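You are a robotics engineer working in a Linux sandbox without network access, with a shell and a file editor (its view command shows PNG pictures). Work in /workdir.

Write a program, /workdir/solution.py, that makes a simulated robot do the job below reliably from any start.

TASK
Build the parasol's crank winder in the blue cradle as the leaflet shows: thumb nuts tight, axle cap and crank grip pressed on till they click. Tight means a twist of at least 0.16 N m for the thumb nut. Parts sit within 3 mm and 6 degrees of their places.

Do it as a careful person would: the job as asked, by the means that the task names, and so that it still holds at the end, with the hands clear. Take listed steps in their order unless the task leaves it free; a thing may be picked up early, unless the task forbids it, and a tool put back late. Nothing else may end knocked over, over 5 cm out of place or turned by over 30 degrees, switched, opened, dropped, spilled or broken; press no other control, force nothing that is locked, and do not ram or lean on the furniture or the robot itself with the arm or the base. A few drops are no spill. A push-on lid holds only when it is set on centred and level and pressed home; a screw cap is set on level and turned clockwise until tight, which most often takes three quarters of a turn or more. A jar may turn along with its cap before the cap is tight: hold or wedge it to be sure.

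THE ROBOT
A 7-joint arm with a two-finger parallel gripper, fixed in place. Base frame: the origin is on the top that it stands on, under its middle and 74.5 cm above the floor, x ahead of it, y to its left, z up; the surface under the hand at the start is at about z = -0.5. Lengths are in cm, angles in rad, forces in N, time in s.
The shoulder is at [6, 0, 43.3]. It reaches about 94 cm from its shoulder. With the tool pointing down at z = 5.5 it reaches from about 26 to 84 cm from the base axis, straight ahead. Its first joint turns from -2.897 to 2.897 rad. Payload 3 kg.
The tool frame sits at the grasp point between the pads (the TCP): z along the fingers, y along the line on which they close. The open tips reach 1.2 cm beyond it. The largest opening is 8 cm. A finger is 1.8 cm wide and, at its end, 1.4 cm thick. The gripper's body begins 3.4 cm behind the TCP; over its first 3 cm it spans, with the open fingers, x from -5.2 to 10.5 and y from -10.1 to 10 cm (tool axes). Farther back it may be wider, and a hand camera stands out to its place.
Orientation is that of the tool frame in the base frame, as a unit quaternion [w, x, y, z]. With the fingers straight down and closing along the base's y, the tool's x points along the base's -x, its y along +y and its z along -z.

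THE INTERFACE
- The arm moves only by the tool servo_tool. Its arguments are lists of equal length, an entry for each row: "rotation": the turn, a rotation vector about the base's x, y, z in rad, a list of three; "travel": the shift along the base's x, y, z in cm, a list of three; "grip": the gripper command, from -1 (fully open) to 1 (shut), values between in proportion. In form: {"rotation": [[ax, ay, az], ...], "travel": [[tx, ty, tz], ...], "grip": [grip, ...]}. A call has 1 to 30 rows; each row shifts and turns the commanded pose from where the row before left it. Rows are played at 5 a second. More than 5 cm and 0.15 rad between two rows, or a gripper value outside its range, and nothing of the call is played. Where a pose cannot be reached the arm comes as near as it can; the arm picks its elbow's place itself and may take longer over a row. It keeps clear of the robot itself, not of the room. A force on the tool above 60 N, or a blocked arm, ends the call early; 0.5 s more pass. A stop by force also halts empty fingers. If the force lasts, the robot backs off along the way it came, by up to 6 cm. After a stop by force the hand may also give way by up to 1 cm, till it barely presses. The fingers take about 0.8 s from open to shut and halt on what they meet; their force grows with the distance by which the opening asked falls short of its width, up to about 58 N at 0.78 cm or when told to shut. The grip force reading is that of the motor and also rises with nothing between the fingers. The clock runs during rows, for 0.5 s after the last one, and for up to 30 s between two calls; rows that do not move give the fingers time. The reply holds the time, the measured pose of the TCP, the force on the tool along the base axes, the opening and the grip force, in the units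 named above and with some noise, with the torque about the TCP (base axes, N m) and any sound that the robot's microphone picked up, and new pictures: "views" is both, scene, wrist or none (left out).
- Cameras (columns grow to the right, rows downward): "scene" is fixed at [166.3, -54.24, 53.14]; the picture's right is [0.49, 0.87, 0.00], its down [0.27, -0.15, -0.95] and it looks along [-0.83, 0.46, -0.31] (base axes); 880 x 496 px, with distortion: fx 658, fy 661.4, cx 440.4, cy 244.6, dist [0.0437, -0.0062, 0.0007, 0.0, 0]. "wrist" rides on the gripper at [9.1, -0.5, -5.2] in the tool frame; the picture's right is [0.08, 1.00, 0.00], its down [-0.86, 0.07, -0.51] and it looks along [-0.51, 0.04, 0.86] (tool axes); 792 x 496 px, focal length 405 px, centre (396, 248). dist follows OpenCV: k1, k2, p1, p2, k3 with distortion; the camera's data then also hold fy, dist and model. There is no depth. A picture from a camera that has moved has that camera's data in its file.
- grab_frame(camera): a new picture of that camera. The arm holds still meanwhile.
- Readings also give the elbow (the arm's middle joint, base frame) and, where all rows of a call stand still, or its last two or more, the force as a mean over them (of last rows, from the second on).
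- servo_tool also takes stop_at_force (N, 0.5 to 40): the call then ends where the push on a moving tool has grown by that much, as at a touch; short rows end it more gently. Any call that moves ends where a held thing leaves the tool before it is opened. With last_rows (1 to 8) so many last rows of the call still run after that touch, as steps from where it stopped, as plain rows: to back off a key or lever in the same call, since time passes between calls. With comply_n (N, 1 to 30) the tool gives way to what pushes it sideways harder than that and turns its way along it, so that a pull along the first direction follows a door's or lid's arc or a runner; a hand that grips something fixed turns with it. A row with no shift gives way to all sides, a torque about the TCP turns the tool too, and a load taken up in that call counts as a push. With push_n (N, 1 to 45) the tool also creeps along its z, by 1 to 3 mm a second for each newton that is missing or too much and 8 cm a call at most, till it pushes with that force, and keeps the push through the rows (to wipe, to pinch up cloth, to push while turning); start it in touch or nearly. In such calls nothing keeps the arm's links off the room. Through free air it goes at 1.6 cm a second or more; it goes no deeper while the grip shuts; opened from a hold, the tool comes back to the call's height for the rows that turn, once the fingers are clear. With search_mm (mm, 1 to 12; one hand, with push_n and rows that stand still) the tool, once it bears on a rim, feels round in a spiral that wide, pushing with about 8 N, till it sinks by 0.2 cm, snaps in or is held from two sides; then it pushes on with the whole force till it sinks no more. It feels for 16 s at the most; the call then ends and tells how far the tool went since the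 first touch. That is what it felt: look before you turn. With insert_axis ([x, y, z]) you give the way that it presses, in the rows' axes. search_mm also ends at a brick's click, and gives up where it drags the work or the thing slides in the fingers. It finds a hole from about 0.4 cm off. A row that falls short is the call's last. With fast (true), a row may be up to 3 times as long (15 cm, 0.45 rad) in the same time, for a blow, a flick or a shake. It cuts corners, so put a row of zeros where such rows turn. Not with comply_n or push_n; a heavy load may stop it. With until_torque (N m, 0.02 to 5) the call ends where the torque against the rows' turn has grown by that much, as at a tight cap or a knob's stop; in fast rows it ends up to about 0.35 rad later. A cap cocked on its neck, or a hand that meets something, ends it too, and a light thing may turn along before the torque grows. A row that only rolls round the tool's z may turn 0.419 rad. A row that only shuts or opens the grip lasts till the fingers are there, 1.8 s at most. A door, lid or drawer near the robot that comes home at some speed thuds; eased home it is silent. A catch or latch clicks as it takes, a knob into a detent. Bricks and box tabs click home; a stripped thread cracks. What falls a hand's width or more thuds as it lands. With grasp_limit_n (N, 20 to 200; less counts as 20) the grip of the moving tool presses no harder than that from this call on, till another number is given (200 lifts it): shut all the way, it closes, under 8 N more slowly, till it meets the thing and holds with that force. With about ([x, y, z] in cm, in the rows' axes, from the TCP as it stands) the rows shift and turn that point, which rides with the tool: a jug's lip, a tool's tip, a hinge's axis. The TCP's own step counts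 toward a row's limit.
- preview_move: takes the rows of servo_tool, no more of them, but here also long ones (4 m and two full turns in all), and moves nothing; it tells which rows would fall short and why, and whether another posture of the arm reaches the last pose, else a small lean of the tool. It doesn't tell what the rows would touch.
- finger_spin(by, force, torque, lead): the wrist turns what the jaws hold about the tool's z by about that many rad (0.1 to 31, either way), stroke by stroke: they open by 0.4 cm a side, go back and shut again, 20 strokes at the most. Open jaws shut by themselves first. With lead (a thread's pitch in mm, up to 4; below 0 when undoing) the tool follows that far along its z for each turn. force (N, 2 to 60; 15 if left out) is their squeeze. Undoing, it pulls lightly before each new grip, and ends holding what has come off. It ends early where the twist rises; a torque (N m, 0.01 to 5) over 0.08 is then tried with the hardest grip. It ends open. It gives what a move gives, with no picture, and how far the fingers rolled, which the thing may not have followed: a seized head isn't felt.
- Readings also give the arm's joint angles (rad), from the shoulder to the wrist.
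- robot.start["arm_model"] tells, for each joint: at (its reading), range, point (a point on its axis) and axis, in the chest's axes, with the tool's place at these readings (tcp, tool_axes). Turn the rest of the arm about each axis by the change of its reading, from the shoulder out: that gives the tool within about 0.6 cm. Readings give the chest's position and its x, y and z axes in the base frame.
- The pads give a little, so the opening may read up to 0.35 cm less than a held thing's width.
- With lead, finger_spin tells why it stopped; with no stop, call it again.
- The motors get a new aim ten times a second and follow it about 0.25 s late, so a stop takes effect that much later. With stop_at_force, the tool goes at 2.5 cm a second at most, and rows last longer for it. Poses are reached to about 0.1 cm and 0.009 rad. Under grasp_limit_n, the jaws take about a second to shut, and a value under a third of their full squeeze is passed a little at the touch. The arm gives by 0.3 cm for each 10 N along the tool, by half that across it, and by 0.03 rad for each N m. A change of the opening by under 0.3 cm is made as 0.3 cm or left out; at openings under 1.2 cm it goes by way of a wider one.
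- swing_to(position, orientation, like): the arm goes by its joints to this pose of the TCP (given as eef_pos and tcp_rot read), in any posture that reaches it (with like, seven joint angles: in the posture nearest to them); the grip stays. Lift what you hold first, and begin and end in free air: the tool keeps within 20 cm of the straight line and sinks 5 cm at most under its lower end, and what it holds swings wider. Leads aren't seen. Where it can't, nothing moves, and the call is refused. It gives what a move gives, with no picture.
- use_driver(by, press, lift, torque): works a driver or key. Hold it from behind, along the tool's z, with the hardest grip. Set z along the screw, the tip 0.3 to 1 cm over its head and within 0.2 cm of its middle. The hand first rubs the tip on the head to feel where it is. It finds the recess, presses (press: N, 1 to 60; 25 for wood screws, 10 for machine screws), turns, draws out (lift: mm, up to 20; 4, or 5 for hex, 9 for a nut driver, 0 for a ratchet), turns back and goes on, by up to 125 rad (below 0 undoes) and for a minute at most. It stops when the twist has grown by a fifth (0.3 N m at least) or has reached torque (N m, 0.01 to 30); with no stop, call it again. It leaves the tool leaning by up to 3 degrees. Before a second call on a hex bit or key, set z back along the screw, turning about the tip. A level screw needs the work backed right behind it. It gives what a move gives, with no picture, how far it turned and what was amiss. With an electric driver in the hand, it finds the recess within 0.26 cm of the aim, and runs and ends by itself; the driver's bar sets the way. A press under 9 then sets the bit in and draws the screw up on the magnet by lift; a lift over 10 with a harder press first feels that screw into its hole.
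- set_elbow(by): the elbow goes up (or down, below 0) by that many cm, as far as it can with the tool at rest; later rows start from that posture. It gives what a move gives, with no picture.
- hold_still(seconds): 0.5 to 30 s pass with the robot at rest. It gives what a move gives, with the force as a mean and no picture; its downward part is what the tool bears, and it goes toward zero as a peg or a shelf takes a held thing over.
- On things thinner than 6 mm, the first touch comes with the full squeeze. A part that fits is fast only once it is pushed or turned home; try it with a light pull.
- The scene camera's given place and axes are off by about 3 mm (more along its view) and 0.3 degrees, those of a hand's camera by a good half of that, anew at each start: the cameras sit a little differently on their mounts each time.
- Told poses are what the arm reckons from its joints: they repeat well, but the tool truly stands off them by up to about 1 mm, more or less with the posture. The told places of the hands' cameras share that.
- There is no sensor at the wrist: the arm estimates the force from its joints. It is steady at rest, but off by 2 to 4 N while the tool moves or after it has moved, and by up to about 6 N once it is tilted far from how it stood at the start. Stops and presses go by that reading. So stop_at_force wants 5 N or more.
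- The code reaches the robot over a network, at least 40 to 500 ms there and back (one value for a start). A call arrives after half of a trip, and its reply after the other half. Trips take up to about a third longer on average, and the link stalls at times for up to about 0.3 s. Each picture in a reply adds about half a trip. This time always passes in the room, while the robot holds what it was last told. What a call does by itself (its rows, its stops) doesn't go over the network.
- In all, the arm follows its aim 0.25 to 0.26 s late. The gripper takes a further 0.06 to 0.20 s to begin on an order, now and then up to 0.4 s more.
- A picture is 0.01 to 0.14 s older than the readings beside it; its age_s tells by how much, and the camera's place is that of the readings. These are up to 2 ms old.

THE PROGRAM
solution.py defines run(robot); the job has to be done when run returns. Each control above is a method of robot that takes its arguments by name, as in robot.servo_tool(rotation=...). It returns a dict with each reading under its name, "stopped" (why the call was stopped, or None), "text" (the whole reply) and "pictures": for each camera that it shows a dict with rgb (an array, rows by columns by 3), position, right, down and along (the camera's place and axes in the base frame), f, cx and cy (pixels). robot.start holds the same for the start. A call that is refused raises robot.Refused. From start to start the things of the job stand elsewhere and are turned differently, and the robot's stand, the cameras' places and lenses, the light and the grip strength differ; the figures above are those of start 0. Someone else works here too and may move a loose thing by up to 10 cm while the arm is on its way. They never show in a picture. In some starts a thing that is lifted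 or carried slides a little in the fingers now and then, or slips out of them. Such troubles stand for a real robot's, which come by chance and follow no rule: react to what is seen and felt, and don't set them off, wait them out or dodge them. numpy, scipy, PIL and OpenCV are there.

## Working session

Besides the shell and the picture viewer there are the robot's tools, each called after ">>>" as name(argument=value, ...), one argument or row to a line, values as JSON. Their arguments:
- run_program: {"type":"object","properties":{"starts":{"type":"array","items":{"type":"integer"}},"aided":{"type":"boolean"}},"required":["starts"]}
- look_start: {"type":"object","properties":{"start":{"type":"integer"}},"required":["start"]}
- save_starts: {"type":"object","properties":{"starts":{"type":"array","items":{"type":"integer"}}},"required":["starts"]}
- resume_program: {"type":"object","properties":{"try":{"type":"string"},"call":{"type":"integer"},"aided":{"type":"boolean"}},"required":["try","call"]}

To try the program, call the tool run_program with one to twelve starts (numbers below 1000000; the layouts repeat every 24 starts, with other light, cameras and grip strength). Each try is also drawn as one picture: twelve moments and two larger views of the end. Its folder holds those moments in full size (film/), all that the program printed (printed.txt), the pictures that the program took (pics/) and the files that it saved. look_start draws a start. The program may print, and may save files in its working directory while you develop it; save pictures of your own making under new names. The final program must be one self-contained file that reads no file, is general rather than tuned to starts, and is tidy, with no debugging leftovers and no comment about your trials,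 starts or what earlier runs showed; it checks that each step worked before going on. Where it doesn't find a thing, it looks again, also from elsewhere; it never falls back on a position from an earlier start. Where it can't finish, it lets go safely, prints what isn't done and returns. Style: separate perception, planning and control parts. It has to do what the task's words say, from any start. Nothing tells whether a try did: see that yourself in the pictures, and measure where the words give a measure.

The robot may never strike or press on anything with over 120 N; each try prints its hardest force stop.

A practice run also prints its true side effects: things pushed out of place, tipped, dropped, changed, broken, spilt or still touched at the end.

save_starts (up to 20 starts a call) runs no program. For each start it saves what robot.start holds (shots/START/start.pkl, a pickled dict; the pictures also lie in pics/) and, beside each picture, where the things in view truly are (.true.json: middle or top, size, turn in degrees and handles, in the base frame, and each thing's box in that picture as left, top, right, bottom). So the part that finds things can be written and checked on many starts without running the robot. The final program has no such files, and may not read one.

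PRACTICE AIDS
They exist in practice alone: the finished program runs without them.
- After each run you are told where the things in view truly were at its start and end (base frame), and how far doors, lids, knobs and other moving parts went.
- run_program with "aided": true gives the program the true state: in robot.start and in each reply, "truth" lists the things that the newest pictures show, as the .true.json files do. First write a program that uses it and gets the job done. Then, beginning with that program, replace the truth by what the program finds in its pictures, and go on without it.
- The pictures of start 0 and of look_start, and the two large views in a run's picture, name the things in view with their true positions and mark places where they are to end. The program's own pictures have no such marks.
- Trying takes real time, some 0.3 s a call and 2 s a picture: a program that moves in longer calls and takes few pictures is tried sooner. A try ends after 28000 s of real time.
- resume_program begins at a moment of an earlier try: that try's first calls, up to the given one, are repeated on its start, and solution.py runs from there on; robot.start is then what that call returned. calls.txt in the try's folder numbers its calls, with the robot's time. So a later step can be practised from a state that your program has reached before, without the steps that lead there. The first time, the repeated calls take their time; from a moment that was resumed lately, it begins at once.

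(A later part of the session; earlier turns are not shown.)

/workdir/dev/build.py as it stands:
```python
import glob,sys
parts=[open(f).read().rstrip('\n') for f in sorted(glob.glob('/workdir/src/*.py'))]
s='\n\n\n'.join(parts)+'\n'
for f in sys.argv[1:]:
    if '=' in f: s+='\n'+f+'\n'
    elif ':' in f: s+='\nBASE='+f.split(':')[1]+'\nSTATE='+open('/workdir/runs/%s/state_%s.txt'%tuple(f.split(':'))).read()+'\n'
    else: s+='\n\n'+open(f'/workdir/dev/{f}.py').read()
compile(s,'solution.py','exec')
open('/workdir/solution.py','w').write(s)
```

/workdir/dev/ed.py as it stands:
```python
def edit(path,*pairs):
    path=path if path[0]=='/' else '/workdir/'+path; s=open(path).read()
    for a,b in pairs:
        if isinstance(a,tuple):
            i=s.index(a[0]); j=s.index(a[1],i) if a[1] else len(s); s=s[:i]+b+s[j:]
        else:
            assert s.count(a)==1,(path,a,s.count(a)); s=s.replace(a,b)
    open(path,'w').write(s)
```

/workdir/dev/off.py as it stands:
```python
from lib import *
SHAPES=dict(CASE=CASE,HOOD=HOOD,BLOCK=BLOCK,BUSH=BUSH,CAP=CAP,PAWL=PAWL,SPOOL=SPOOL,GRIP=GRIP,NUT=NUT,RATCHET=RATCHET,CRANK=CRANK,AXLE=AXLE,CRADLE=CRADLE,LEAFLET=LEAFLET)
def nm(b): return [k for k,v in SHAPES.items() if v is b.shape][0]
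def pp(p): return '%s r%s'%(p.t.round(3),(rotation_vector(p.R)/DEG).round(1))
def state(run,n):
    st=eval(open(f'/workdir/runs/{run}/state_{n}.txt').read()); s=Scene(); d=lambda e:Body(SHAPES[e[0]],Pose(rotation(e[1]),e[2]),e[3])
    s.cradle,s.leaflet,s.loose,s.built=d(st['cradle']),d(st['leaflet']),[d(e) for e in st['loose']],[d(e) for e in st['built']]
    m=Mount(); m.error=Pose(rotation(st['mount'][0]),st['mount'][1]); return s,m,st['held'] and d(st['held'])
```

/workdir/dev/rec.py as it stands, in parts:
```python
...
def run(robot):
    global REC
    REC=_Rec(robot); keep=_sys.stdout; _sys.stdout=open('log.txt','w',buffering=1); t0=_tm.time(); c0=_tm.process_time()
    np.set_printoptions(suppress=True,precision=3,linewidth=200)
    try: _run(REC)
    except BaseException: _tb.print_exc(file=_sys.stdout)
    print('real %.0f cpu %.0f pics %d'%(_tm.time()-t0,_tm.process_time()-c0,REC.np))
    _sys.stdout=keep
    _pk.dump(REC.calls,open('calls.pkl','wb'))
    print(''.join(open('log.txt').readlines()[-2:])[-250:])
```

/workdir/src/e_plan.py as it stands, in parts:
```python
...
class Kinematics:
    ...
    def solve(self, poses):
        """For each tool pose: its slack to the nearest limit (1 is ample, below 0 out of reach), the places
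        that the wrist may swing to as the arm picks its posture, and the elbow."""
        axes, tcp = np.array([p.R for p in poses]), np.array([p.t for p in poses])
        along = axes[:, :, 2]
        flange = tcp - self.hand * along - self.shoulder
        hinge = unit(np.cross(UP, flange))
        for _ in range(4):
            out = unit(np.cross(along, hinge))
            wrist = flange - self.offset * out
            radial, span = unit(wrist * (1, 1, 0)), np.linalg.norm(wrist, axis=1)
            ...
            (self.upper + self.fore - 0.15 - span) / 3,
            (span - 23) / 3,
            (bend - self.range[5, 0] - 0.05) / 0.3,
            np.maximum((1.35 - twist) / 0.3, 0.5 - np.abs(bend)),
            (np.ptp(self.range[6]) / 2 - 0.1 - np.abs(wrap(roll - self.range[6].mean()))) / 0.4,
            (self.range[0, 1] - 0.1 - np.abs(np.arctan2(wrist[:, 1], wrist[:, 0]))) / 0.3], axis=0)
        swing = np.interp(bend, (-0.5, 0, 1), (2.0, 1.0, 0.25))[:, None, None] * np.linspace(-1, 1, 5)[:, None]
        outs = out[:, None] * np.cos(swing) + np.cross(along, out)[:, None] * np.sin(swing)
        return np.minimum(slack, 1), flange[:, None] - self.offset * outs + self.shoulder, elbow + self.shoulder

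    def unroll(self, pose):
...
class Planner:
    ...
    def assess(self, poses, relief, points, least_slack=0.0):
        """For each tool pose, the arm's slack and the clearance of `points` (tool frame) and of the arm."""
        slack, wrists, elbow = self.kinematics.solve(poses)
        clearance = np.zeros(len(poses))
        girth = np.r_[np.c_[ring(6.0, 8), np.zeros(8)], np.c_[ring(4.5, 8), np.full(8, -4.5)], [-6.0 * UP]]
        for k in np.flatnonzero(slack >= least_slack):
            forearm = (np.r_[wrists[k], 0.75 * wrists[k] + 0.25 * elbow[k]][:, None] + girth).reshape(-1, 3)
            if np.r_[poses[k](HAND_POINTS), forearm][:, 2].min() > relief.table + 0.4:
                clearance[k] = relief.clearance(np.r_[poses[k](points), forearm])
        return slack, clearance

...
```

```bash
cd /workdir/dev && cat plan_all.py && (timeout 500 python3 plan_all.py 0 1 2 3 4 5 6 7 8 9 10 11 > /tmp/pa_old1.txt & timeout 500 python3 plan_all.py 12 13 14 15 16 17 18 19 20 21 22 23 > /tmp/pa_old2.txt; wait); cat /tmp/pa_old1.txt /tmp/pa_old2.txt | cut -c1-250
```

```text
from off import *
N={'green winder case':CASE,'brass bush':BUSH,'hex axle':AXLE,'cord spool':SPOOL,'ratchet wheel':RATCHET,'red pawl':PAWL,'green hood':HOOD,'crank arm':CRANK,'thumb nut':NUT,'red axle cap':CAP,'crank grip':GRIP,'wooden axle block':BLOCK}
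print({k:len(s.rests) for k,s in SHAPES.items() if k not in('CRADLE','LEAFLET')})
for st in map(int,sys.argv[1:]):
    d,T=shot(st); LAY=pickle.load(open('/workdir/dev/layouts.pkl','rb'))[st%24]
    t=[t for t in LAY if 'case' in t['name']][0]; sc=t['size'][0]/13.6; z=t['foot_top_z'][0]
    V=[View(d['pictures'][k],Mount()) for k in('wrist','scene')]
    c=[p for v in V for p,a,b in blue_patches(v,z+0.8) if abs(a/19/sc-1)<0.15 and abs(b/11/sc-1)<0.25]
    if not c: print(st,'no cradle'); continue
    s=Scene(); t=[t for t in LAY if t['name']=='leaflet'][0]
    s.leaflet=Body(LEAFLET,Pose.at(*t['centre'][:2],z,t['yaw']*DEG)@Pose.at(y=-t['size'][1]/2),t['size'][0]/40)
    p=c[0]; p=p@Pose.at(yaw=np.pi*(p.R[:,0]@s.leaflet.pose.R[:,0]<0)); s.cradle=Body(CRADLE,p,sc)
    for t in LAY:
        if t['name'] in N:
            sh=N[t['name']]; r=sh.rests[1 if sh is GRIP else 0]
            s.loose.append(Body(sh,Pose.at(*t['centre'][:2],z+0.4*sc*(sh is AXLE),t['yaw']*DEG)@Pose(r.R,r.t*sc),sc))
    P=GraspPlanner(d); places=np.array(s.table_outline()); out=[]; t0=time.time()
    for step in STEPS:
        b=[b for b in s.loose if b.shape is step.shape][-1]; h=s.fixed(step.host); seat=Pose.at(*h(step.seat),h.pose.yaw); s.loose.remove(b); rel=Relief(z,s.bodies())
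        for k in range(3):
            f=P.fittings(step,b,seat,rel)
            o=f[0] if f else next(P.settings_down(step,b,seat,P.grasps(b,rel),places,rel),None)
            if not o: out.append(nm(b)+' STUCK g%d s%d'%(len(P.grasps(b,rel)),len(list(P.free_spots(b,places,rel))))); break
            g,goal=o; held=b.moved_to(g.hold.inv); hull=np.r_[hand_points(g.width),held(b.shape.bulk)]
            a,e=b.pose@g.hold,(goal@g.hold).shifted(UP*(step.entry*sc*bool(f)+1.2))
            if not next(P.low_routes(a,e,rel,hull,held(b.shape.bulk)),None): out.append(nm(b)+(' high' if next(P.routes(a,e,rel,hull),None) else ' NOROUTE'))
            if out and 'NOROUTE' in out[-1]: print(P.kinematics.unroll(a),P.kinematics.unroll(e),P.assess([a.shifted(UP*k) for k in (0,2,5,10)]+[e.shifted(UP*k) for k in (0,3)],rel,hull)); out.append('')
            if k==2 and not f: print(b.pose.axis,P.kinematics.polar(b.middle),sorted({round(angle_between(q.hold.axis,-UP)/DEG) for q in P.grasps(b,rel)}))
            tl=lambda p:round(angle_between((p@g.hold).axis,-UP)/DEG)
            if not f or step.shape is GRIP: out.append('%s%s(%d,%d)'%(nm(b).lower(),'!'*bool(f),tl(b.pose),tl(goal)))
            if f: break
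            b=b.moved_to(goal)
        else: out.append(nm(b)+' LOOP')
        s.built.append(b.moved_to(seat))
    print(st,'%.2f r%.0f'%(sc,P.kinematics.polar(p.t)[1]),s.leaflet.pose.inv(p.t)[:2].round(),'%.0fs'%(time.time()-t0),*out,flush=True)
{'CASE': 8, 'HOOD': 6, 'BLOCK': 3, 'BUSH': 5, 'CAP': 4, 'PAWL': 7, 'SPOOL': 9, 'GRIP': 4, 'NUT': 2, 'RATCHET': 4, 'CRANK': 6, 'AXLE': 3}
0 1.00 r53 [ -2. -21.] 23s CASE high case(28,28) nut(35,35) crank(0,0) grip(7,7) grip!(28,55)
1 1.07 r44 [ -7. -22.] 23s case(35,35) BUSH high bush(14,14) hood(0,0) grip(14,14) grip!(28,55)
2 1.01 r48 [ -6. -21.] 12s pawl(0,0) hood(14,14) grip!(35,50)
3 no cradle
4 1.07 r47 [  1. -22.] 16s ratchet(21,21) crank(14,14) grip(14,14) grip!(28,55)
5 1.08 r46 [ -0. -19.] 19s case(14,14) nut(21,21) grip(7,7) grip!(28,55)
6 1.01 r50 [ -2. -21.] 16s hood(21,21) crank(7,7) cap(21,21) grip!(28,55)
7 1.07 r43 [ -1. -19.] 16s ratchet(14,14) hood(7,7) nut(14,14) grip!(49,34)
8 1.00 r52 [  8. -21.] 23s bush(21,21) pawl(21,21) bush(14,14) crank(14,14) cap(35,35) grip!(35,48)
9 0.97 r52 [ -3. -21.] 17s bush(35,35) hood(21,21) grip(0,0) grip!(28,56)
10 0.99 r56 [ -9. -21.] 18s case(28,28) pawl(0,0) GRIP high grip(7,7) grip!(28,56)
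11 0.93 r52 [ -3. -21.] 21s bush(14,14) spool(14,14) pawl(7,7) grip(7,7) grip!(28,56)
{'CASE': 8, 'HOOD': 6, 'BLOCK': 3, 'BUSH': 5, 'CAP': 4, 'PAWL': 7, 'SPOOL': 9, 'GRIP': 4, 'NUT': 2, 'RATCHET': 4, 'CRANK': 6, 'AXLE': 3}
12 1.08 r48 [ -2. -18.] 23s case(21,21) pawl(0,0) hood(14,14) crank(14,14) grip(7,7) grip!(28,55)
13 1.07 r44 [  3. -20.] 8s cap(21,21) grip!(35,50)
14 1.06 r52 [ -7. -22.] 21s spool(14,14) hood(7,7) crank(28,28) grip(0,0) grip!(28,56)
15 1.00 r37 [ -4. -20.] 21s bush(14,14) pawl(14,14) nut(21,21) grip(7,7) grip!(28,55)
16 no cradle
17 0.95 r43 [ -4. -16.] 16s pawl(0,0) nut(14,14) bush(21,21) CRANK high crank(14,14) grip!(28,56)
18 1.07 r48 [ -0. -17.] 15s bush(14,14) cap(14,14) grip!(42,41)
19 0.94 r44 [ -6. -19.] 27s case(0,0) spool(0,0) hood(0,0) bush(14,14) grip(14,14) grip!(28,56)
20 1.07 r48 [ -0. -21.] 22s hood(35,35) nut(14,14) crank(0,0) grip(7,7) grip!(28,55)
21 1.03 r46 [  4. -22.] 12s pawl(7,7) crank(21,21) grip!(28,55)
22 0.97 r52 [  2. -20.] 16s case(21,21) bush(14,14) nut(14,14) grip!(28,56)
23 1.00 r44 [  1. -17.] 15s case(14,14) grip(0,0) grip!(28,56)
```

```bash
cd /workdir/dev && cat > e_tmp.py <<'EOF'
from ed import edit
edit('src/e_plan.py',
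("""(1 is ample, below 0 out of reach), the places
        that the wrist may swing to as the arm picks its posture, and the elbow.\"\"\"""",
"""(1 is ample, below 0 out of reach), and the
        middles of balls that cover the wrist and forearm, wherever they may swing as the arm picks its posture.\"\"\""""),
("""        return np.minimum(slack, 1), flange[:, None] - self.offset * outs + self.shoulder, elbow + self.shoulder
""","""        wrists = flange[:, None] - self.offset * outs
        bulge = 6.5 * np.cross(outs, along[:, None])  # the forearm passes the wrist on its left
        balls = [wrists + share * (elbow[:, None] - wrists) + side * bulge
                 for share, side in ((0, 0), (0.25, 0), (0.02, 1), (0.2, 0.9))]
        return np.minimum(slack, 1), np.concatenate(balls, axis=1) + self.shoulder
"""),
("slack, wrists, elbow = self.kinematics.solve(poses)","slack, balls = self.kinematics.solve(poses)"),
("(np.r_[wrists[k], 0.75 * wrists[k] + 0.25 * elbow[k]][:, None] + girth)","(balls[k][:, None] + girth)"))
EOF
python3 e_tmp.py && (timeout 500 python3 plan_all.py 0 1 2 27 4 5 6 7 8 9 10 11 > /tmp/pa_1.txt & timeout 500 python3 plan_all.py 12 13 14 15 112 17 18 19 20 21 22 23 > /tmp/pa_2.txt; wait); cat /tmp/pa_1.txt /tmp/pa_2.txt | grep -v "^{" | cut -c1-250
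```

```text
0 1.00 r53 [ -2. -21.] 23s case(28,28) nut(35,35) crank(0,0) grip(7,7) grip!(28,55)
1 1.07 r44 [ -7. -22.] 21s case(35,35) bush(14,14) hood(0,0) grip(14,14) grip!(28,56)
2 1.01 r48 [ -6. -21.] 12s pawl(0,0) hood(14,14) grip!(35,50)
27 1.00 r46 [ -0. -20.] 12s spool(14,14) hood(21,21) grip!(28,55)
4 1.07 r47 [  1. -22.] 17s ratchet(21,21) crank(14,14) grip(14,14) grip!(28,55)
5 1.08 r46 [ -0. -19.] 18s case(14,14) nut(21,21) grip(7,7) grip!(28,55)
6 1.01 r50 [ -2. -21.] 17s hood(21,21) crank(7,7) cap(21,21) grip!(28,55)
7 1.07 r43 [ -1. -19.] 27s bush(7,7) ratchet(14,14) hood(14,14) nut(14,14) bush(7,7) grip!(49,34)
8 1.00 r52 [  8. -21.] 26s bush(21,21) pawl(21,21) bush(14,14) crank(14,14) cap(35,35) grip!(35,48)
9 0.97 r52 [ -3. -21.] 19s bush(35,35) hood(21,21) grip(0,0) grip!(28,56)
10 0.99 r56 [ -9. -21.] 18s case(28,28) pawl(0,0) GRIP high grip(7,7) grip!(28,55)
11 0.93 r52 [ -3. -21.] 23s bush(14,14) spool(14,14) pawl(7,7) grip(7,7) grip!(28,56)
12 1.08 r48 [ -2. -18.] 24s case(21,21) pawl(0,0) hood(14,14) crank(14,14) grip(7,7) grip!(28,55)
13 1.07 r44 [  3. -20.] 8s cap(21,21) grip!(35,50)
14 1.06 r52 [ -7. -22.] 20s spool(14,14) hood(7,7) crank(28,28) grip(0,0) grip!(28,56)
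15 1.00 r37 [ -4. -20.] 25s bush(14,14) pawl(14,14) nut(21,21) cap(7,7) grip(7,7) grip!(28,55)
112 0.93 r51 [ -0. -21.] 14s hood(14,14) grip(21,21) grip!(28,55)
17 0.95 r43 [ -4. -16.] 21s pawl(0,0) hood(7,7) nut(14,14) bush(21,21) CRANK high crank(14,14) grip!(28,56)
18 1.07 r48 [ -0. -17.] 17s bush(14,14) cap(14,14) grip!(42,41)
19 0.94 r44 [ -6. -19.] 29s case(0,0) spool(0,0) hood(0,0) bush(14,14) grip(14,14) grip!(28,55)
20 1.07 r48 [ -0. -21.] 24s hood(35,35) nut(14,14) crank(0,0) grip(7,7) grip!(28,55)
21 1.03 r46 [  4. -22.] 13s pawl(7,7) crank(21,21) grip!(28,55)
22 0.97 r52 [  2. -20.] 17s case(21,21) bush(14,14) nut(14,14) grip!(28,56)
23 1.00 r44 [  1. -17.] 15s case(14,14) grip(0,0) grip!(28,56)
```

```bash
cd /workdir && sed -i "s|print('real %.0f cpu %.0f pics %d'%(_tm.time()-t0,_tm.process_time()-c0,REC.np))|print('real %.0f cpu %.0f pics %d mem %d'%(_tm.time()-t0,_tm.process_time()-c0,REC.np,__import__('resource').getrusage(0).ru_maxrss//1024))|" dev/rec.py && python3 dev/build.py TRIES=8 dbg rec && cat dev/brief
```

```text
#!/usr/bin/env python3
# condensed log: only unusual lines
import sys,re,glob,os
def num(s): return [float(x) for x in re.findall(r'-?\d+\.?\d*',s)]
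for a in sys.argv[1:]:
  for d in sorted(glob.glob('/workdir/runs/%03d*'%int(a))):
    if not os.path.exists(d+'/log.txt'): continue
    print('##',os.path.basename(d)); step=''; shown=True; prev=''
    for l in open(d+'/log.txt'):
        l=l.rstrip(); m=re.match(r'\[\d+ p\d+\] +(\S+) (.*)',l); show=True
        if m:
            k,r=m.groups(); v=num(r)
            if k=='=====':
                name=r.split(' STATE')[0]; step='' if 'survey' in l else l; shown=not step; prev=name; continue
            if k=="search": show=bool(step) or "None" in r or v[0]<0.44
            elif k=='cradle': show=v[0]<0.6
            elif k=='measure': show=v[1]<0.5 or max(map(abs,v[2:5]))>0.25
            elif k=='direct': show=False
            elif k=='aside': l=l[:l.index('aside')+5]+' tilt %.0f'%v[6]
            elif k=='closed': show=not -0.36<v[0]-v[1]<0.1 or max(map(abs,v[2:5]))>0.15
            elif k=='down': show=abs(v[2])>0.2
            elif k=='held': show=v[0]<0.5 or max(map(abs,v[2:5]))>0.2 or max(map(abs,v[5:7]))>2
            elif k=='host': show=v[0]<0.4 or max(map(abs,v[2:5]))>0.16 or max(map(abs,v[5:8]))>2
            elif k=='lowered': show=False; low=l
            elif k=='searched': l=low+' | '+l
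            elif k=='twirled': show=v[1]<12 or abs(v[0]-0.6)>0.15
            elif k=='check': show=v[1]<0.42 or max(map(abs,v[9:12]))>0.16
            elif k=='press': show='False' in r
            elif k=='push': show=False
            elif k=='tighten': show=v[1]>0.2
            elif k=='swing': show=abs(v[0])>2
        if show:
            if not shown: l=step.split('=====')[1].replace('STATE','S')+': '+l; shown=True
            print(re.sub(r'(?<![0-9])0\.','.',re.sub(r' +',' ',l).replace('[ ','[').replace(' ]',']'))[:190])
    for l in open(d+'/calls_log.txt'):
        m=re.search(r'heard: (\w+)',l)
        if m: print('  call',l.split()[0],m.group(0),end=';')
    print()
```

>>> run_program(
  starts=[16,18,44,22,23,133],
  aided=true,
)

```text
start 16: the program ran to its end; ended at 1155 s after 729 calls; force stops 0; side effects: none; picture: runs/044_start16/film.png
truly, at the start (base frame, cm): green winder case middle [24.4, 32.0, 2.8], turned 1.0 degrees; brass bush middle [26.4, 18.5, 0.5], turned 23.0 degrees; hex axle middle [53.3, 46.6, 4.0], turned -108.0 degrees; cord spool middle [38.3, 38.6, 0.5], turned 40.0 degrees; ratchet wheel middle [28.1, 25.4, 0.4], turned 156.0 degrees; red pawl middle [55.7, 21.7, 0.3], turned -137.0 degrees; green hood middle [75.1, 39.6, 2.1], turned -96.0 degrees; brass bush middle [40.9, 15.1, 0.5], turned 178.0 degrees; crank arm middle [59.4, 30.2, 1.1], turned -9.0 degrees; thumb nut middle [38.1, 20.4, 0.4], turned 78.0 degrees; thumb nut middle [6.4, 46.6, 0.4], turned -48.0 degrees; red axle cap middle [33.2, 45.7, 0.5], turned -76.0 degrees; crank grip middle [69.1, 49.1, 0.8], turned -59.0 degrees
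truly, at the end (base frame, cm): green winder case middle [45.4, 32.4, 3.6], turned 15.0 degrees; green hood middle [45.3, 32.3, 4.1], turned 15.0 degrees; brass bush middle [44.8, 32.2, 6.3], turned -168.0 degrees; crank arm middle [47.0, 32.8, 8.2], turned 15.0 degrees; thumb nut middle [50.4, 33.8, 6.2], turned 178.0 degrees; thumb nut middle [40.3, 31.1, 6.2], turned 49.0 degrees; red axle cap middle [44.8, 32.2, 8.7], turned -60.0 degrees; crank grip middle [49.5, 33.5, 9.4], turned -50.0 degrees; wooden axle block middle [53.3, 46.6, 1.0], turned 20.0 degrees; leaflet middle [36.1, 60.8, 12.3], turned 19.0 degrees
[455 p115] ===== withdrawal STATE 727
real 1232 cpu 130 pics 115 mem 539

start 18: the program ran to its end; ended at 1190 s after 759 calls; force stops 0; side effects: none; picture: runs/044_start18/film.png
truly, at the start (base frame, cm): green winder case middle [52.9, -12.8, 3.1], turned -169.0 degrees; brass bush middle [27.6, 19.2, 0.3], turned -61.0 degrees; hex axle middle [71.7, 12.5, 4.4], turned 41.0 degrees; cord spool middle [27.1, 33.4, 0.4], turned -55.0 degrees; ratchet wheel middle [23.9, 39.6, 0.3], turned -23.0 degrees; red pawl middle [17.5, 27.2, 0.2], turned -155.0 degrees; green hood middle [31.3, 25.9, 2.2], turned -177.0 degrees; brass bush middle [84.3, 10.9, 0.3], turned 80.0 degrees; crank arm middle [69.2, 4.9, 1.1], turned 37.0 degrees; thumb nut middle [36.6, 6.8, 0.3], turned 64.0 degrees; thumb nut middle [54.8, 5.2, 0.3], turned -84.0 degrees; red axle cap middle [26.6, 8.5, 0.4], turned -106.0 degrees; crank grip middle [62.7, 4.4, 0.7], turned -121.0 degrees; leaflet middle [57.8, 41.0, 13.1], turned -12.0 degrees; wooden axle block middle [71.7, 12.5, 1.0], turned -1.0 degrees
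truly, at the end (base frame, cm): green winder case middle [51.9, 15.0, 3.9], turned -10.0 degrees; green hood middle [51.9, 15.0, 4.6], turned -10.0 degrees; brass bush middle [51.2, 15.1, 7.1], turned 139.0 degrees; crank arm middle [53.8, 14.6, 9.3], turned -11.0 degrees; thumb nut middle [57.8, 13.9, 6.9], turned -1.0 degrees; thumb nut middle [45.9, 16.1, 6.9], turned -154.0 degrees; red axle cap middle [51.2, 15.1, 9.8], turned -161.0 degrees; crank grip middle [56.8, 14.1, 10.6], turned -47.0 degrees; leaflet middle [57.8, 41.0, 13.1], turned -12.0 degrees; wooden axle block middle [71.7, 12.5, 1.0], turned -1.0 degrees
[467 p121] ===== withdrawal STATE 757
real 1076 cpu 130 pics 121 mem 540

start 44: the program ran to its end; ended at 1197 s after 701 calls; force stops 0; side effects: none; picture: runs/044_start44/film.png
truly, at the start (base frame, cm): green winder case middle [36.9, -12.6, 3.2], turned -124.0 degrees; brass bush middle [65.2, 13.9, 0.5], turned -57.0 degrees; hex axle middle [56.2, 4.7, 4.6], turned 119.0 degrees; cord spool middle [34.0, 29.1, 0.6], turned 151.0 degrees; ratchet wheel middle [65.0, 21.6, 0.5], turned 45.0 degrees; red pawl middle [63.3, 40.1, 0.4], turned -106.0 degrees; green hood middle [83.5, 36.0, 2.4], turned 38.0 degrees; brass bush middle [48.1, 31.8, 0.5], turned 65.0 degrees; crank arm middle [45.4, -0.2, 1.3], turned -157.0 degrees; thumb nut middle [36.7, 21.9, 0.5], turned 8.0 degrees; thumb nut middle [43.1, 23.9, 0.5], turned -8.0 degrees; red axle cap middle [54.4, 41.6, 0.6], turned 94.0 degrees; crank grip middle [33.1, 9.2, 0.9], turned 83.0 degrees; leaflet middle [70.6, -2.4, 12.9], turned -136.0 degrees; wooden axle block middle [56.2, 4.7, 1.2], turned -116.0 degrees
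truly, at the end (base frame, cm): green winder case middle [49.7, 19.4, 4.1], turned -134.0 degrees; green hood middle [49.7, 19.5, 4.7], turned -133.0 degrees; brass bush middle [50.2, 19.9, 7.2], turned -71.0 degrees; crank arm middle [48.4, 18.0, 9.4], turned -135.0 degrees; thumb nut middle [53.8, 23.7, 7.1], turned 116.0 degrees; thumb nut middle [45.6, 15.1, 7.1], turned 102.0 degrees; red axle cap middle [50.2, 19.9, 9.9], turned -47.0 degrees; crank grip middle [46.2, 15.9, 10.8], turned -53.0 degrees; wooden axle block middle [56.2, 4.7, 1.2], turned -116.0 degrees; leaflet middle [70.6, -2.4, 12.9], turned -136.0 degrees
[432 p113] ===== withdrawal STATE 697
real 1300 cpu 119 pics 113 mem 523

start 22: the program ran to its end; ended at 1054 s after 678 calls; force stops 0; side effects: none; picture: runs/044_start22/film.png
truly, at the start (base frame, cm): green winder case middle [71.6, -48.4, 2.3], turned -133.0 degrees; brass bush middle [43.3, -23.0, -0.1], turned -130.0 degrees; hex axle middle [73.0, -23.1, 3.6], turned -9.0 degrees; cord spool middle [53.8, 2.0, 0.0], turned 88.0 degrees; ratchet wheel middle [38.1, 1.4, -0.2], turned 123.0 degrees; red pawl middle [40.4, -32.4, -0.3], turned -49.0 degrees; green hood middle [48.0, -7.2, 1.6], turned -144.0 degrees; brass bush middle [22.3, -15.8, -0.1], turned 84.0 degrees; crank arm middle [44.2, -40.7, 0.5], turned -5.0 degrees; thumb nut middle [29.0, 9.4, -0.2], turned -70.0 degrees; thumb nut middle [35.1, -17.7, -0.2], turned 124.0 degrees; red axle cap middle [50.1, -26.8, -0.1], turned 63.0 degrees; crank grip middle [51.9, -33.9, 0.2], turned 59.0 degrees; leaflet middle [71.2, 7.0, 13.3], turned -36.0 degrees; wooden axle block middle [73.0, -23.1, 0.4], turned 10.0 degrees
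truly, at the end (base frame, cm): green winder case middle [54.9, -18.6, 3.1], turned -37.0 degrees; green hood middle [54.7, -18.6, 3.7], turned -37.0 degrees; brass bush middle [54.3, -18.2, 6.0], turned 37.0 degrees; crank arm middle [56.2, -19.7, 8.0], turned -36.0 degrees; thumb nut middle [50.5, -15.3, 5.8], turned 41.0 degrees; thumb nut middle [59.3, -21.8, 5.8], turned -160.0 degrees; red axle cap middle [54.3, -18.2, 8.5], turned 38.0 degrees; crank grip middle [58.4, -21.3, 9.2], turned -115.0 degrees; leaflet middle [71.2, 7.0, 13.3], turned -36.0 degrees; wooden axle block middle [73.0, -23.1, 0.4], turned 10.0 degrees
[418 p109] ===== withdrawal STATE 676
real 1253 cpu 114 pics 109 mem 517

start 23: the program ran to its end; ended at 914 s after 639 calls; force stops 0; side effects: none; picture: runs/044_start23/film.png
truly, at the start (base frame, cm): green winder case middle [84.5, 22.6, 2.5], turned -50.0 degrees; brass bush middle [33.5, 8.0, 0.0], turned -136.0 degrees; hex axle middle [64.1, 21.1, 3.8], turned 36.0 degrees; cord spool middle [42.0, -12.4, 0.1], turned 39.0 degrees; ratchet wheel middle [32.5, -5.3, -0.1], turned 0.0 degrees; red pawl middle [42.7, -0.6, -0.2], turned 69.0 degrees; green hood middle [32.5, 14.8, 1.7], turned 178.0 degrees; brass bush middle [48.6, 17.3, 0.0], turned -26.0 degrees; crank arm middle [56.7, -10.7, 0.7], turned -15.0 degrees; thumb nut middle [20.4, 30.0, -0.1], turned 124.0 degrees; thumb nut middle [51.6, -2.7, -0.1], turned 123.0 degrees; red axle cap middle [44.0, 22.3, 0.0], turned -173.0 degrees; crank grip middle [46.0, -7.2, 0.4], turned 95.0 degrees; leaflet middle [49.5, 36.5, 13.0], turned -3.0 degrees; wooden axle block middle [64.1, 21.1, 0.6], turned 6.0 degrees
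truly, at the end (base frame, cm): green winder case middle [48.7, 9.2, 3.3], turned -5.0 degrees; brass bush middle [48.1, 9.2, 6.3], turned -135.0 degrees; green hood middle [48.7, 9.1, 3.9], turned -5.0 degrees; crank arm middle [50.6, 9.0, 8.3], turned -6.0 degrees; thumb nut middle [43.2, 9.6, 6.1], turned 70.0 degrees; thumb nut middle [54.3, 8.7, 6.1], turned 66.0 degrees; red axle cap middle [48.1, 9.2, 8.8], turned 176.0 degrees; crank grip middle [53.4, 8.6, 9.5], turned -72.0 degrees; leaflet middle [49.5, 36.5, 13.0], turned -3.0 degrees; wooden axle block middle [64.1, 21.1, 0.6], turned 6.0 degrees
[400 p103] ===== withdrawal STATE 637
real 1088 cpu 109 pics 103 mem 540

start 133: the program ran to its end; ended at 983 s after 674 calls; force stops 0; side effects: none; picture: runs/044_start133/film.png
truly, at the start (base frame, cm): green winder case middle [77.2, 22.0, 3.3], turned 103.0 degrees; brass bush middle [42.4, 36.8, 0.6], turned 34.0 degrees; hex axle middle [58.3, 31.5, 4.7], turned -154.0 degrees; cord spool middle [11.3, 37.6, 0.7], turned -26.0 degrees; ratchet wheel middle [35.6, 8.2, 0.5], turned -167.0 degrees; red pawl middle [44.0, 3.2, 0.4], turned 4.0 degrees; green hood middle [22.6, 28.7, 2.5], turned 104.0 degrees; brass bush middle [54.6, 15.2, 0.6], turned -48.0 degrees; crank arm middle [47.6, 13.0, 0.6], turned 22.0 degrees; thumb nut middle [30.3, 17.1, 0.5], turned 179.0 degrees; thumb nut middle [45.2, 32.3, 0.5], turned 8.0 degrees; red axle cap middle [19.5, 10.8, 0.6], turned 46.0 degrees; crank grip middle [71.4, 42.1, 1.0], turned 138.0 degrees; leaflet middle [37.6, 51.4, 13.7], turned 7.0 degrees; wooden axle block middle [58.3, 31.5, 1.2], turned 47.0 degrees
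truly, at the end (base frame, cm): green winder case middle [43.7, 22.0, 4.2], turned 7.0 degrees; brass bush middle [43.1, 22.0, 7.4], turned 47.0 degrees; hex axle middle [43.1, 22.0, 5.7], turned -173.0 degrees; green hood middle [43.7, 22.1, 4.8], turned 7.0 degrees; crank arm middle [64.5, 9.9, 0.5], turned 172.0 degrees; thumb nut middle [37.7, 21.4, 7.2], turned -34.0 degrees; thumb nut middle [49.7, 22.7, 7.2], turned 150.0 degrees; red axle cap middle [19.5, 10.8, 0.6], turned 46.0 degrees; crank grip middle [71.4, 42.1, 1.0], turned 138.0 degrees; wooden axle block middle [58.3, 31.5, 1.2], turned 47.0 degrees
[414 p105] ===== withdrawal STATE 671
real 1065 cpu 137 pics 105 mem 522
```

```bash
cd /workdir && dev/brief 44; grep -c leant runs/044*/calls_log.txt
```

```text
## 044_start133
[29 p21] search Search CRANK .38 [45.21 11.37 1.47] r[-146. -32.8 -7.6]
 case S 69: [39 p25] held .46 1257 [.06 -.04 .02] r[.1 .1 .1]
[45 p25] lowered [.04 -.02 .62] drop .00 False | [46 p25] searched [-.05 -.05 -.1]
[48 p25] pushed [-.05 -.05 -.12] False
 axle S 165: [107 p37] held .48 295 [.04 -.01 -.] r[-.1 -1. -.6]
 first thumb nut S 334: [232 p67] tighten .07 .56
 second thumb nut S 390: [277 p73] tighten .32 .38
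 crank arm S 498: [318 p83] aside tilt 14
[323 p84] closed 2.43 want 2.84 [. -.09 -.] r[. -. .2]
 crank arm S 522: [330 p86] aside tilt 0
 crank arm S 544: [343 p89] measure .40 .47 moved [.02 .04 -.08] tilt 162.71 low .06
[343 p89] aside tilt 0
 crank arm S 564: [354 p92] aside tilt 0
 crank arm S 583: [364 p95] aside tilt 0
 crank arm S 605: [377 p98] aside tilt 0
 crank arm S 628: [391 p101] aside tilt 0
 crank arm S 650: [404 p104] aside tilt 0
Stopped: gave up on the crank arm. Not fitted: ['crank arm', 'axle cap', 'crank grip']
 withdrawal S 671: real 1065 cpu 137 pics 105 mem 522

## 044_start16
 hood S 283: [162 p58] aside tilt 14
 first thumb nut S 340: [241 p69] tighten .08 .33
[245 p71] host CASE .36 474 [-.06 -.07 .09] r[-. . -.4]
 second thumb nut S 406: [291 p75] tighten .25 .23
 crank arm S 519: crank arm: it slipped out of the fingers
 crank arm S 538: [341 p88] guide .15 .18 [.03 .03 -.1] r[1.1 -2.1 4.2]
[344 p91] search Search CRANK .46 [52.34 25.49 -.08] r[. . .3]
[346 p93] aside tilt 7
 crank grip S 655: [409 p108] aside tilt 21
 crank grip S 676: [428 p113] held .55 242 [.1 -. -.05] r[. -2.9 -.3]
[428 p113] host CRANK .38 309 [-. -.03 -.05] r[-.4 .5 .5]
 crank's turn S 727: The winder is built.
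 withdrawal S 727: real 1232 cpu 130 pics 115 mem 539
  call 403 heard: snap;  call 451 heard: snap;
## 044_start18
 case S 70: case: it slipped out of the fingers
 case S 90: [44 p28] search Search CASE .63 [52.86 -4.89 -.36] r[.1 . -108.1]
[56 p32] held .45 1336 [.02 .02 -.02] r[.1 -. -.2]
 axle S 190: [107 p42] measure .30 .36 moved [.03 -.01 .03] tilt .21 low .51
 pawl S 295: [172 p60] aside tilt 7
 pawl S 322: [194 p65] held .50 316 [.08 -.02 .38] r[-.5 -.5 .3]
 hood S 356: [216 p71] held .53 756 [.02 . .31] r[-.2 -.2 -.2]
[216 p71] host CASE .38 243 [.01 .01 .] r[. . .2]
[227 p73] host CASE .33 473 [-.02 -.13 .01] r[. . -.]
 first thumb nut S 393: [260 p77] tighten .07 .42
 second thumb nut S 445: [297 p83] tighten 1.87 .41
 upper bush S 497: [303 p87] aside tilt 14
 crank arm S 570: [352 p96] aside tilt 14
 axle cap S 627: [387 p105] aside tilt 14
 crank grip S 682: [418 p114] aside tilt 0
 crank grip S 704: [441 p119] host CRANK .38 349 [-.04 -.08 -.03] r[. .5 .4]
 crank's turn S 757: The winder is built.
 withdrawal S 757: real 1076 cpu 130 pics 121 mem 540
  call 412 heard: snap;  call 462 heard: snap;
## 044_start22
 case S 66: [28 p23] aside tilt 21
 case S 90: [56 p28] held .43 1027 [-.01 -.01 -.] r[-.3 -.2 .2]
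 first thumb nut S 343: [197 p68] aside tilt 14
 first thumb nut S 364: [245 p73] tighten .26 .26
 second thumb nut S 423: [282 p79] tighten 2.54 .26
 upper bush S 474: [289 p83] aside tilt 14
 crank grip S 621: [388 p106] held .58 114 [.22 .01 -.08] r[-.2 -8.3 1.2]
[395 p107] lowered [.07 .02 1.78] drop .00 False | [396 p107] searched [-.02 .1 1.]
[398 p107] pushed [.02 -.05 .23] False
 crank's turn S 676: The winder is built.
 withdrawal S 676: real 1253 cpu 114 pics 109 mem 517
  call 375 heard: snap;  call 414 heard: snap;
## 044_start23
 case S 68: [28 p24] aside tilt 14
 first thumb nut S 335: [199 p71] host CASE .38 129 [-.02 . -.] r[. . -.1]
[229 p71] tighten .26 .21
[239 p71] tighten .23 .23
 second thumb nut S 408: [300 p77] tighten .21 .25
 crank arm S 533: [340 p87] measure .40 .47 moved [.07 .08 -.09] tilt .30 low -.08
 crank grip S 603: [389 p101] host CRANK .48 342 [-.01 -.01 .01] r[2.2 .5 .5]
 crank's turn S 637: The winder is built.
 withdrawal S 637: real 1088 cpu 109 pics 103 mem 540
  call 375 heard: snap;  call 395 heard: snap;
## 044_start44
 case S 62: [36 p24] held .44 1347 [-.04 -. -.03] r[-.2 -.1 -.1]
 lower bush S 99: [50 p29] forget BUSH
lower bush: something has moved
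 lower bush S 110: [53 p32] search Search BUSH .75 [73.09 16.89 -.1] r[. .1 6.7]
 axle S 174: [95 p40] measure .39 .46 moved [.05 .01 .01] tilt .04 low .48
 hood S 310: [175 p64] aside tilt 35
 first thumb nut S 367: [239 p75] twirled .86 12
[258 p75] tighten .07 .34
 second thumb nut S 437: [264 p79] aside tilt 14
 second thumb nut S 459: [277 p82] measure .66 .66 moved [-.31 -.14 .] tilt .06 low .06
[306 p84] twirled .82 12
[325 p84] tighten .11 .36
 crank arm S 576: [364 p94] aside tilt 0
 crank grip S 665: [432 p113] check .52 .52 [-.01 .02 .15] r[. . -.] free .71 [-.13 . .18] r[. 2.2 1.6]
 crank's turn S 697: The winder is built.
 withdrawal S 697: real 1300 cpu 119 pics 113 mem 523
  call 410 heard: snap;  call 427 heard: snap;
runs/044_start133/calls_log.txt:0
runs/044_start16/calls_log.txt:0
runs/044_start18/calls_log.txt:0
runs/044_start22/calls_log.txt:0
runs/044_start23/calls_log.txt:0
runs/044_start44/calls_log.txt:0
```

```bash
cd /workdir && grep -A60 "crank arm STATE 498" runs/044_start133/log.txt | cut -c1-200 | head -42; grep -n "class Shape" -A120 src/a_geometry.py | grep -n "def rests" -A48
```

```text
[314 p81] ===== crank arm STATE 498
[318 p83] measure 0.53 0.63 moved [ 0.06 -0.06  0.04] tilt 153.28 low 0.01
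[318 p83] aside [-0.36 -0.   -0.35] r[ -7.2  20.3 146.4] tilt 14.00 [66.61  8.09  1.54] r[ -71.1 -136.5   27.4]
[323 p84] closed 2.43 want 2.84 [ 0.   -0.09 -0.  ] r[ 0.  -0.   0.2]
[326 p84] down [ 0.11 -0.02 -0.06]
[328 p84] ===== crank arm STATE 522
[330 p86] measure 0.50 0.59 moved [-0.07  0.07 -0.09] tilt 155.48 low -0.14
[330 p86] aside [ 3.43 -0.11  0.2 ] r[  19.4  -32.5 -174.2] tilt 0.00 [66.61  8.09  1.54] r[ -71.1 -136.5   27.4]
[335 p87] closed 1.79 want 1.83 [-0.02  0.   -0.04] r[0.2 0.3 0.2]
[339 p87] down [0.15 0.   0.03]
[341 p87] ===== crank arm STATE 544
[343 p89] measure 0.40 0.47 moved [ 0.02  0.04 -0.08] tilt 162.71 low 0.06
[343 p89] aside [0.55 0.09 0.25] r[  21.1  -13.2 -162.3] tilt 0.00 [67.35  9.71  1.35] r[ -12.5 -162.9    8.6]
[347 p90] closed 2.64 want 2.84 [ 0.   -0.02  0.02] r[ 0.   0.  -0.2]
[350 p90] down [ 0.07 -0.04  0.02]
[352 p90] ===== crank arm STATE 564
[354 p92] measure 0.51 0.61 moved [-0.06  0.22 -0.11] tilt 162.97 low -0.12
[354 p92] aside [3.05 0.   0.49] r[-26.2  -4.3 177.6] tilt 0.00 [67.35  9.71  1.35] r[ -12.5 -162.9    8.6]
[358 p93] closed 1.61 want 1.70 [0.02 0.01 0.11] r[ 0.1  0.  -0.1]
[360 p93] down [ 0.08  0.08 -0.04]
[362 p93] ===== crank arm STATE 583
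[364 p95] measure 0.59 0.69 moved [ 0.01 -0.16 -0.08] tilt 163.43 low -0.03
[364 p95] aside [3.33 0.03 0.24] r[-25.9  -1.3 178. ] tilt 0.00 [67.35  9.71  1.35] r[ -12.5 -162.9    8.6]
[370 p96] closed 1.56 want 1.62 [-0.01 -0.    0.  ] r[ 0.1 -0.1  0.3]
[373 p96] down [0.09 0.05 0.02]
[375 p96] ===== crank arm STATE 605
[377 p98] measure 0.58 0.68 moved [-0.02 -0.12 -0.04] tilt 163.41 low -0.03
[377 p98] aside [3.55 0.03 0.2 ] r[-25.9  -1.3 178. ] tilt 0.00 [67.35  9.71  1.35] r[ -12.5 -162.9    8.6]
[383 p99] closed 1.56 want 1.62 [-0.   -0.05 -0.01] r[-0.2  0.3 -0.3]
[387 p99] down [0.14 0.12 0.02]
[389 p99] ===== crank arm STATE 628
[391 p101] measure 0.58 0.68 moved [-0.01 -0.15  0.01] tilt 163.41 low 0.02
[391 p101] aside [3.55 0.03 0.2 ] r[-25.9  -1.1 178. ] tilt 0.00 [67.35  9.71  1.35] r[ -12.5 -162.9    8.6]
[397 p102] closed 1.56 want 1.62 [ 0.02  0.03 -0.02] r[-0.1 -0.  -0.1]
[400 p102] down [0.07 0.01 0.06]
[402 p102] ===== crank arm STATE 650
[404 p104] measure 0.58 0.68 moved [-0.04 -0.18 -0.1 ] tilt 163.29 low -0.07
[404 p104] aside [3.33 0.03 0.25] r[-26.1  -1.4 178. ] tilt 0.00 [67.35  9.71  1.35] r[ -12.5 -162.9    8.6]
[409 p105] closed 1.56 want 1.62 [ 0.03 -0.04  0.03] r[-0.  -0.1 -0.3]
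[412 p105] down [0.08 0.03 0.04]
Stopped: gave up on the crank arm. Not fitted: ['crank arm', 'axle cap', 'crank grip']
[414 p105] ===== withdrawal STATE 671
53:205-    def rests(self):
54-206-        """The poses in which it can lie by itself, the upright one first."""
55-207-        hull = ConvexHull(self.edges[:, 0] - self.bulk.mean(0))
56-208-        stable = [plane[:3] for plane in hull.equations
57-209-                  if (hull.points @ cone(plane[:3], 5 * DEG, 180).T).max(0).min() > -plane[3] - 0.005]
58-210-        return self.lying_on(np.array(stable), 12 * DEG)
59-211-
60-212-    @cached_property
61-213-    def leanings(self):
62-214-        """Poses leaning every which way."""
63-215-        z = np.linspace(-1, 1, 500)
64-216-        downs = np.array([np.sqrt(1 - z[k] ** 2) * heading(2.4 * k) + z[k] * UP for k in range(len(z))])
65-217-        return self.lying_on(downs, (18 if self.folds else 9) * DEG)
66-218-
67-219-    def contour(self, eye, spacing):
68-220-        """Samples (edge numbers, shares along them) of the edges that face an eye."""
69-221-        start, end = self.edges[:, 0], self.edges[:, 1]
70-222-        sight = unit(eye - (start + end) / 2)
71-223-        facing = np.einsum("ikj,ij->ik", self.edges[:, 2:], sight) > 0
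72-224-        shown = np.flatnonzero(np.where(self.sharp, facing.any(1), facing[:, 0] != facing[:, 1]))
73-225-        lengths = np.linalg.norm(np.cross((end - start)[shown], sight[shown]), axis=1) + 1e-9
74-226-        ends = np.cumsum(lengths)
75-227-        marks = np.arange(spacing / 2, ends[-1], spacing)
76-228-        k = np.searchsorted(ends, marks)
77-229-        return shown[k], 1 - (ends[k] - marks) / lengths[k]
78-230-
79-231-    def holds(self, points):
80-232-        """Which of the points lie inside."""
81-233-        cells = np.clip(((points - self.low) / self.cell).astype(int), 0, np.array(self.voxels.shape) - 1)
82-234-        return self.voxels[cells[..., 0], cells[..., 1], cells[..., 2]]
83-235-
84-236-    def hides(self, points, eye):
85-237-        """Which of the points this shape hides from an eye."""
86-238-        rays = unit(eye - points)
87-239-        rays[np.abs(rays) < 1e-9] = 1e-9
88-240-        a, b = (self.low - points) / rays, (self.high - points) / rays
89-241-        enter = np.maximum(np.minimum(a, b).max(1), self.cell)
90-242-        leave = np.maximum(a, b).min(1)
91-243-        hidden = np.zeros(len(points), bool)
92-244-        hit = np.flatnonzero(leave > enter)
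93-245-        if len(hit):
94-246-            steps = enter[hit, None] + (leave - enter)[hit, None] * np.linspace(0, 1, 40) ** 1.5
95-247-            hidden[hit] = self.holds(points[hit, None] + rays[hit, None] * steps[..., None]).any(1)
96-248-        return hidden
97-249-
98-250-
99-251-class Body:
100-252-    """A shape at a pose and a size."""
101-253-
```

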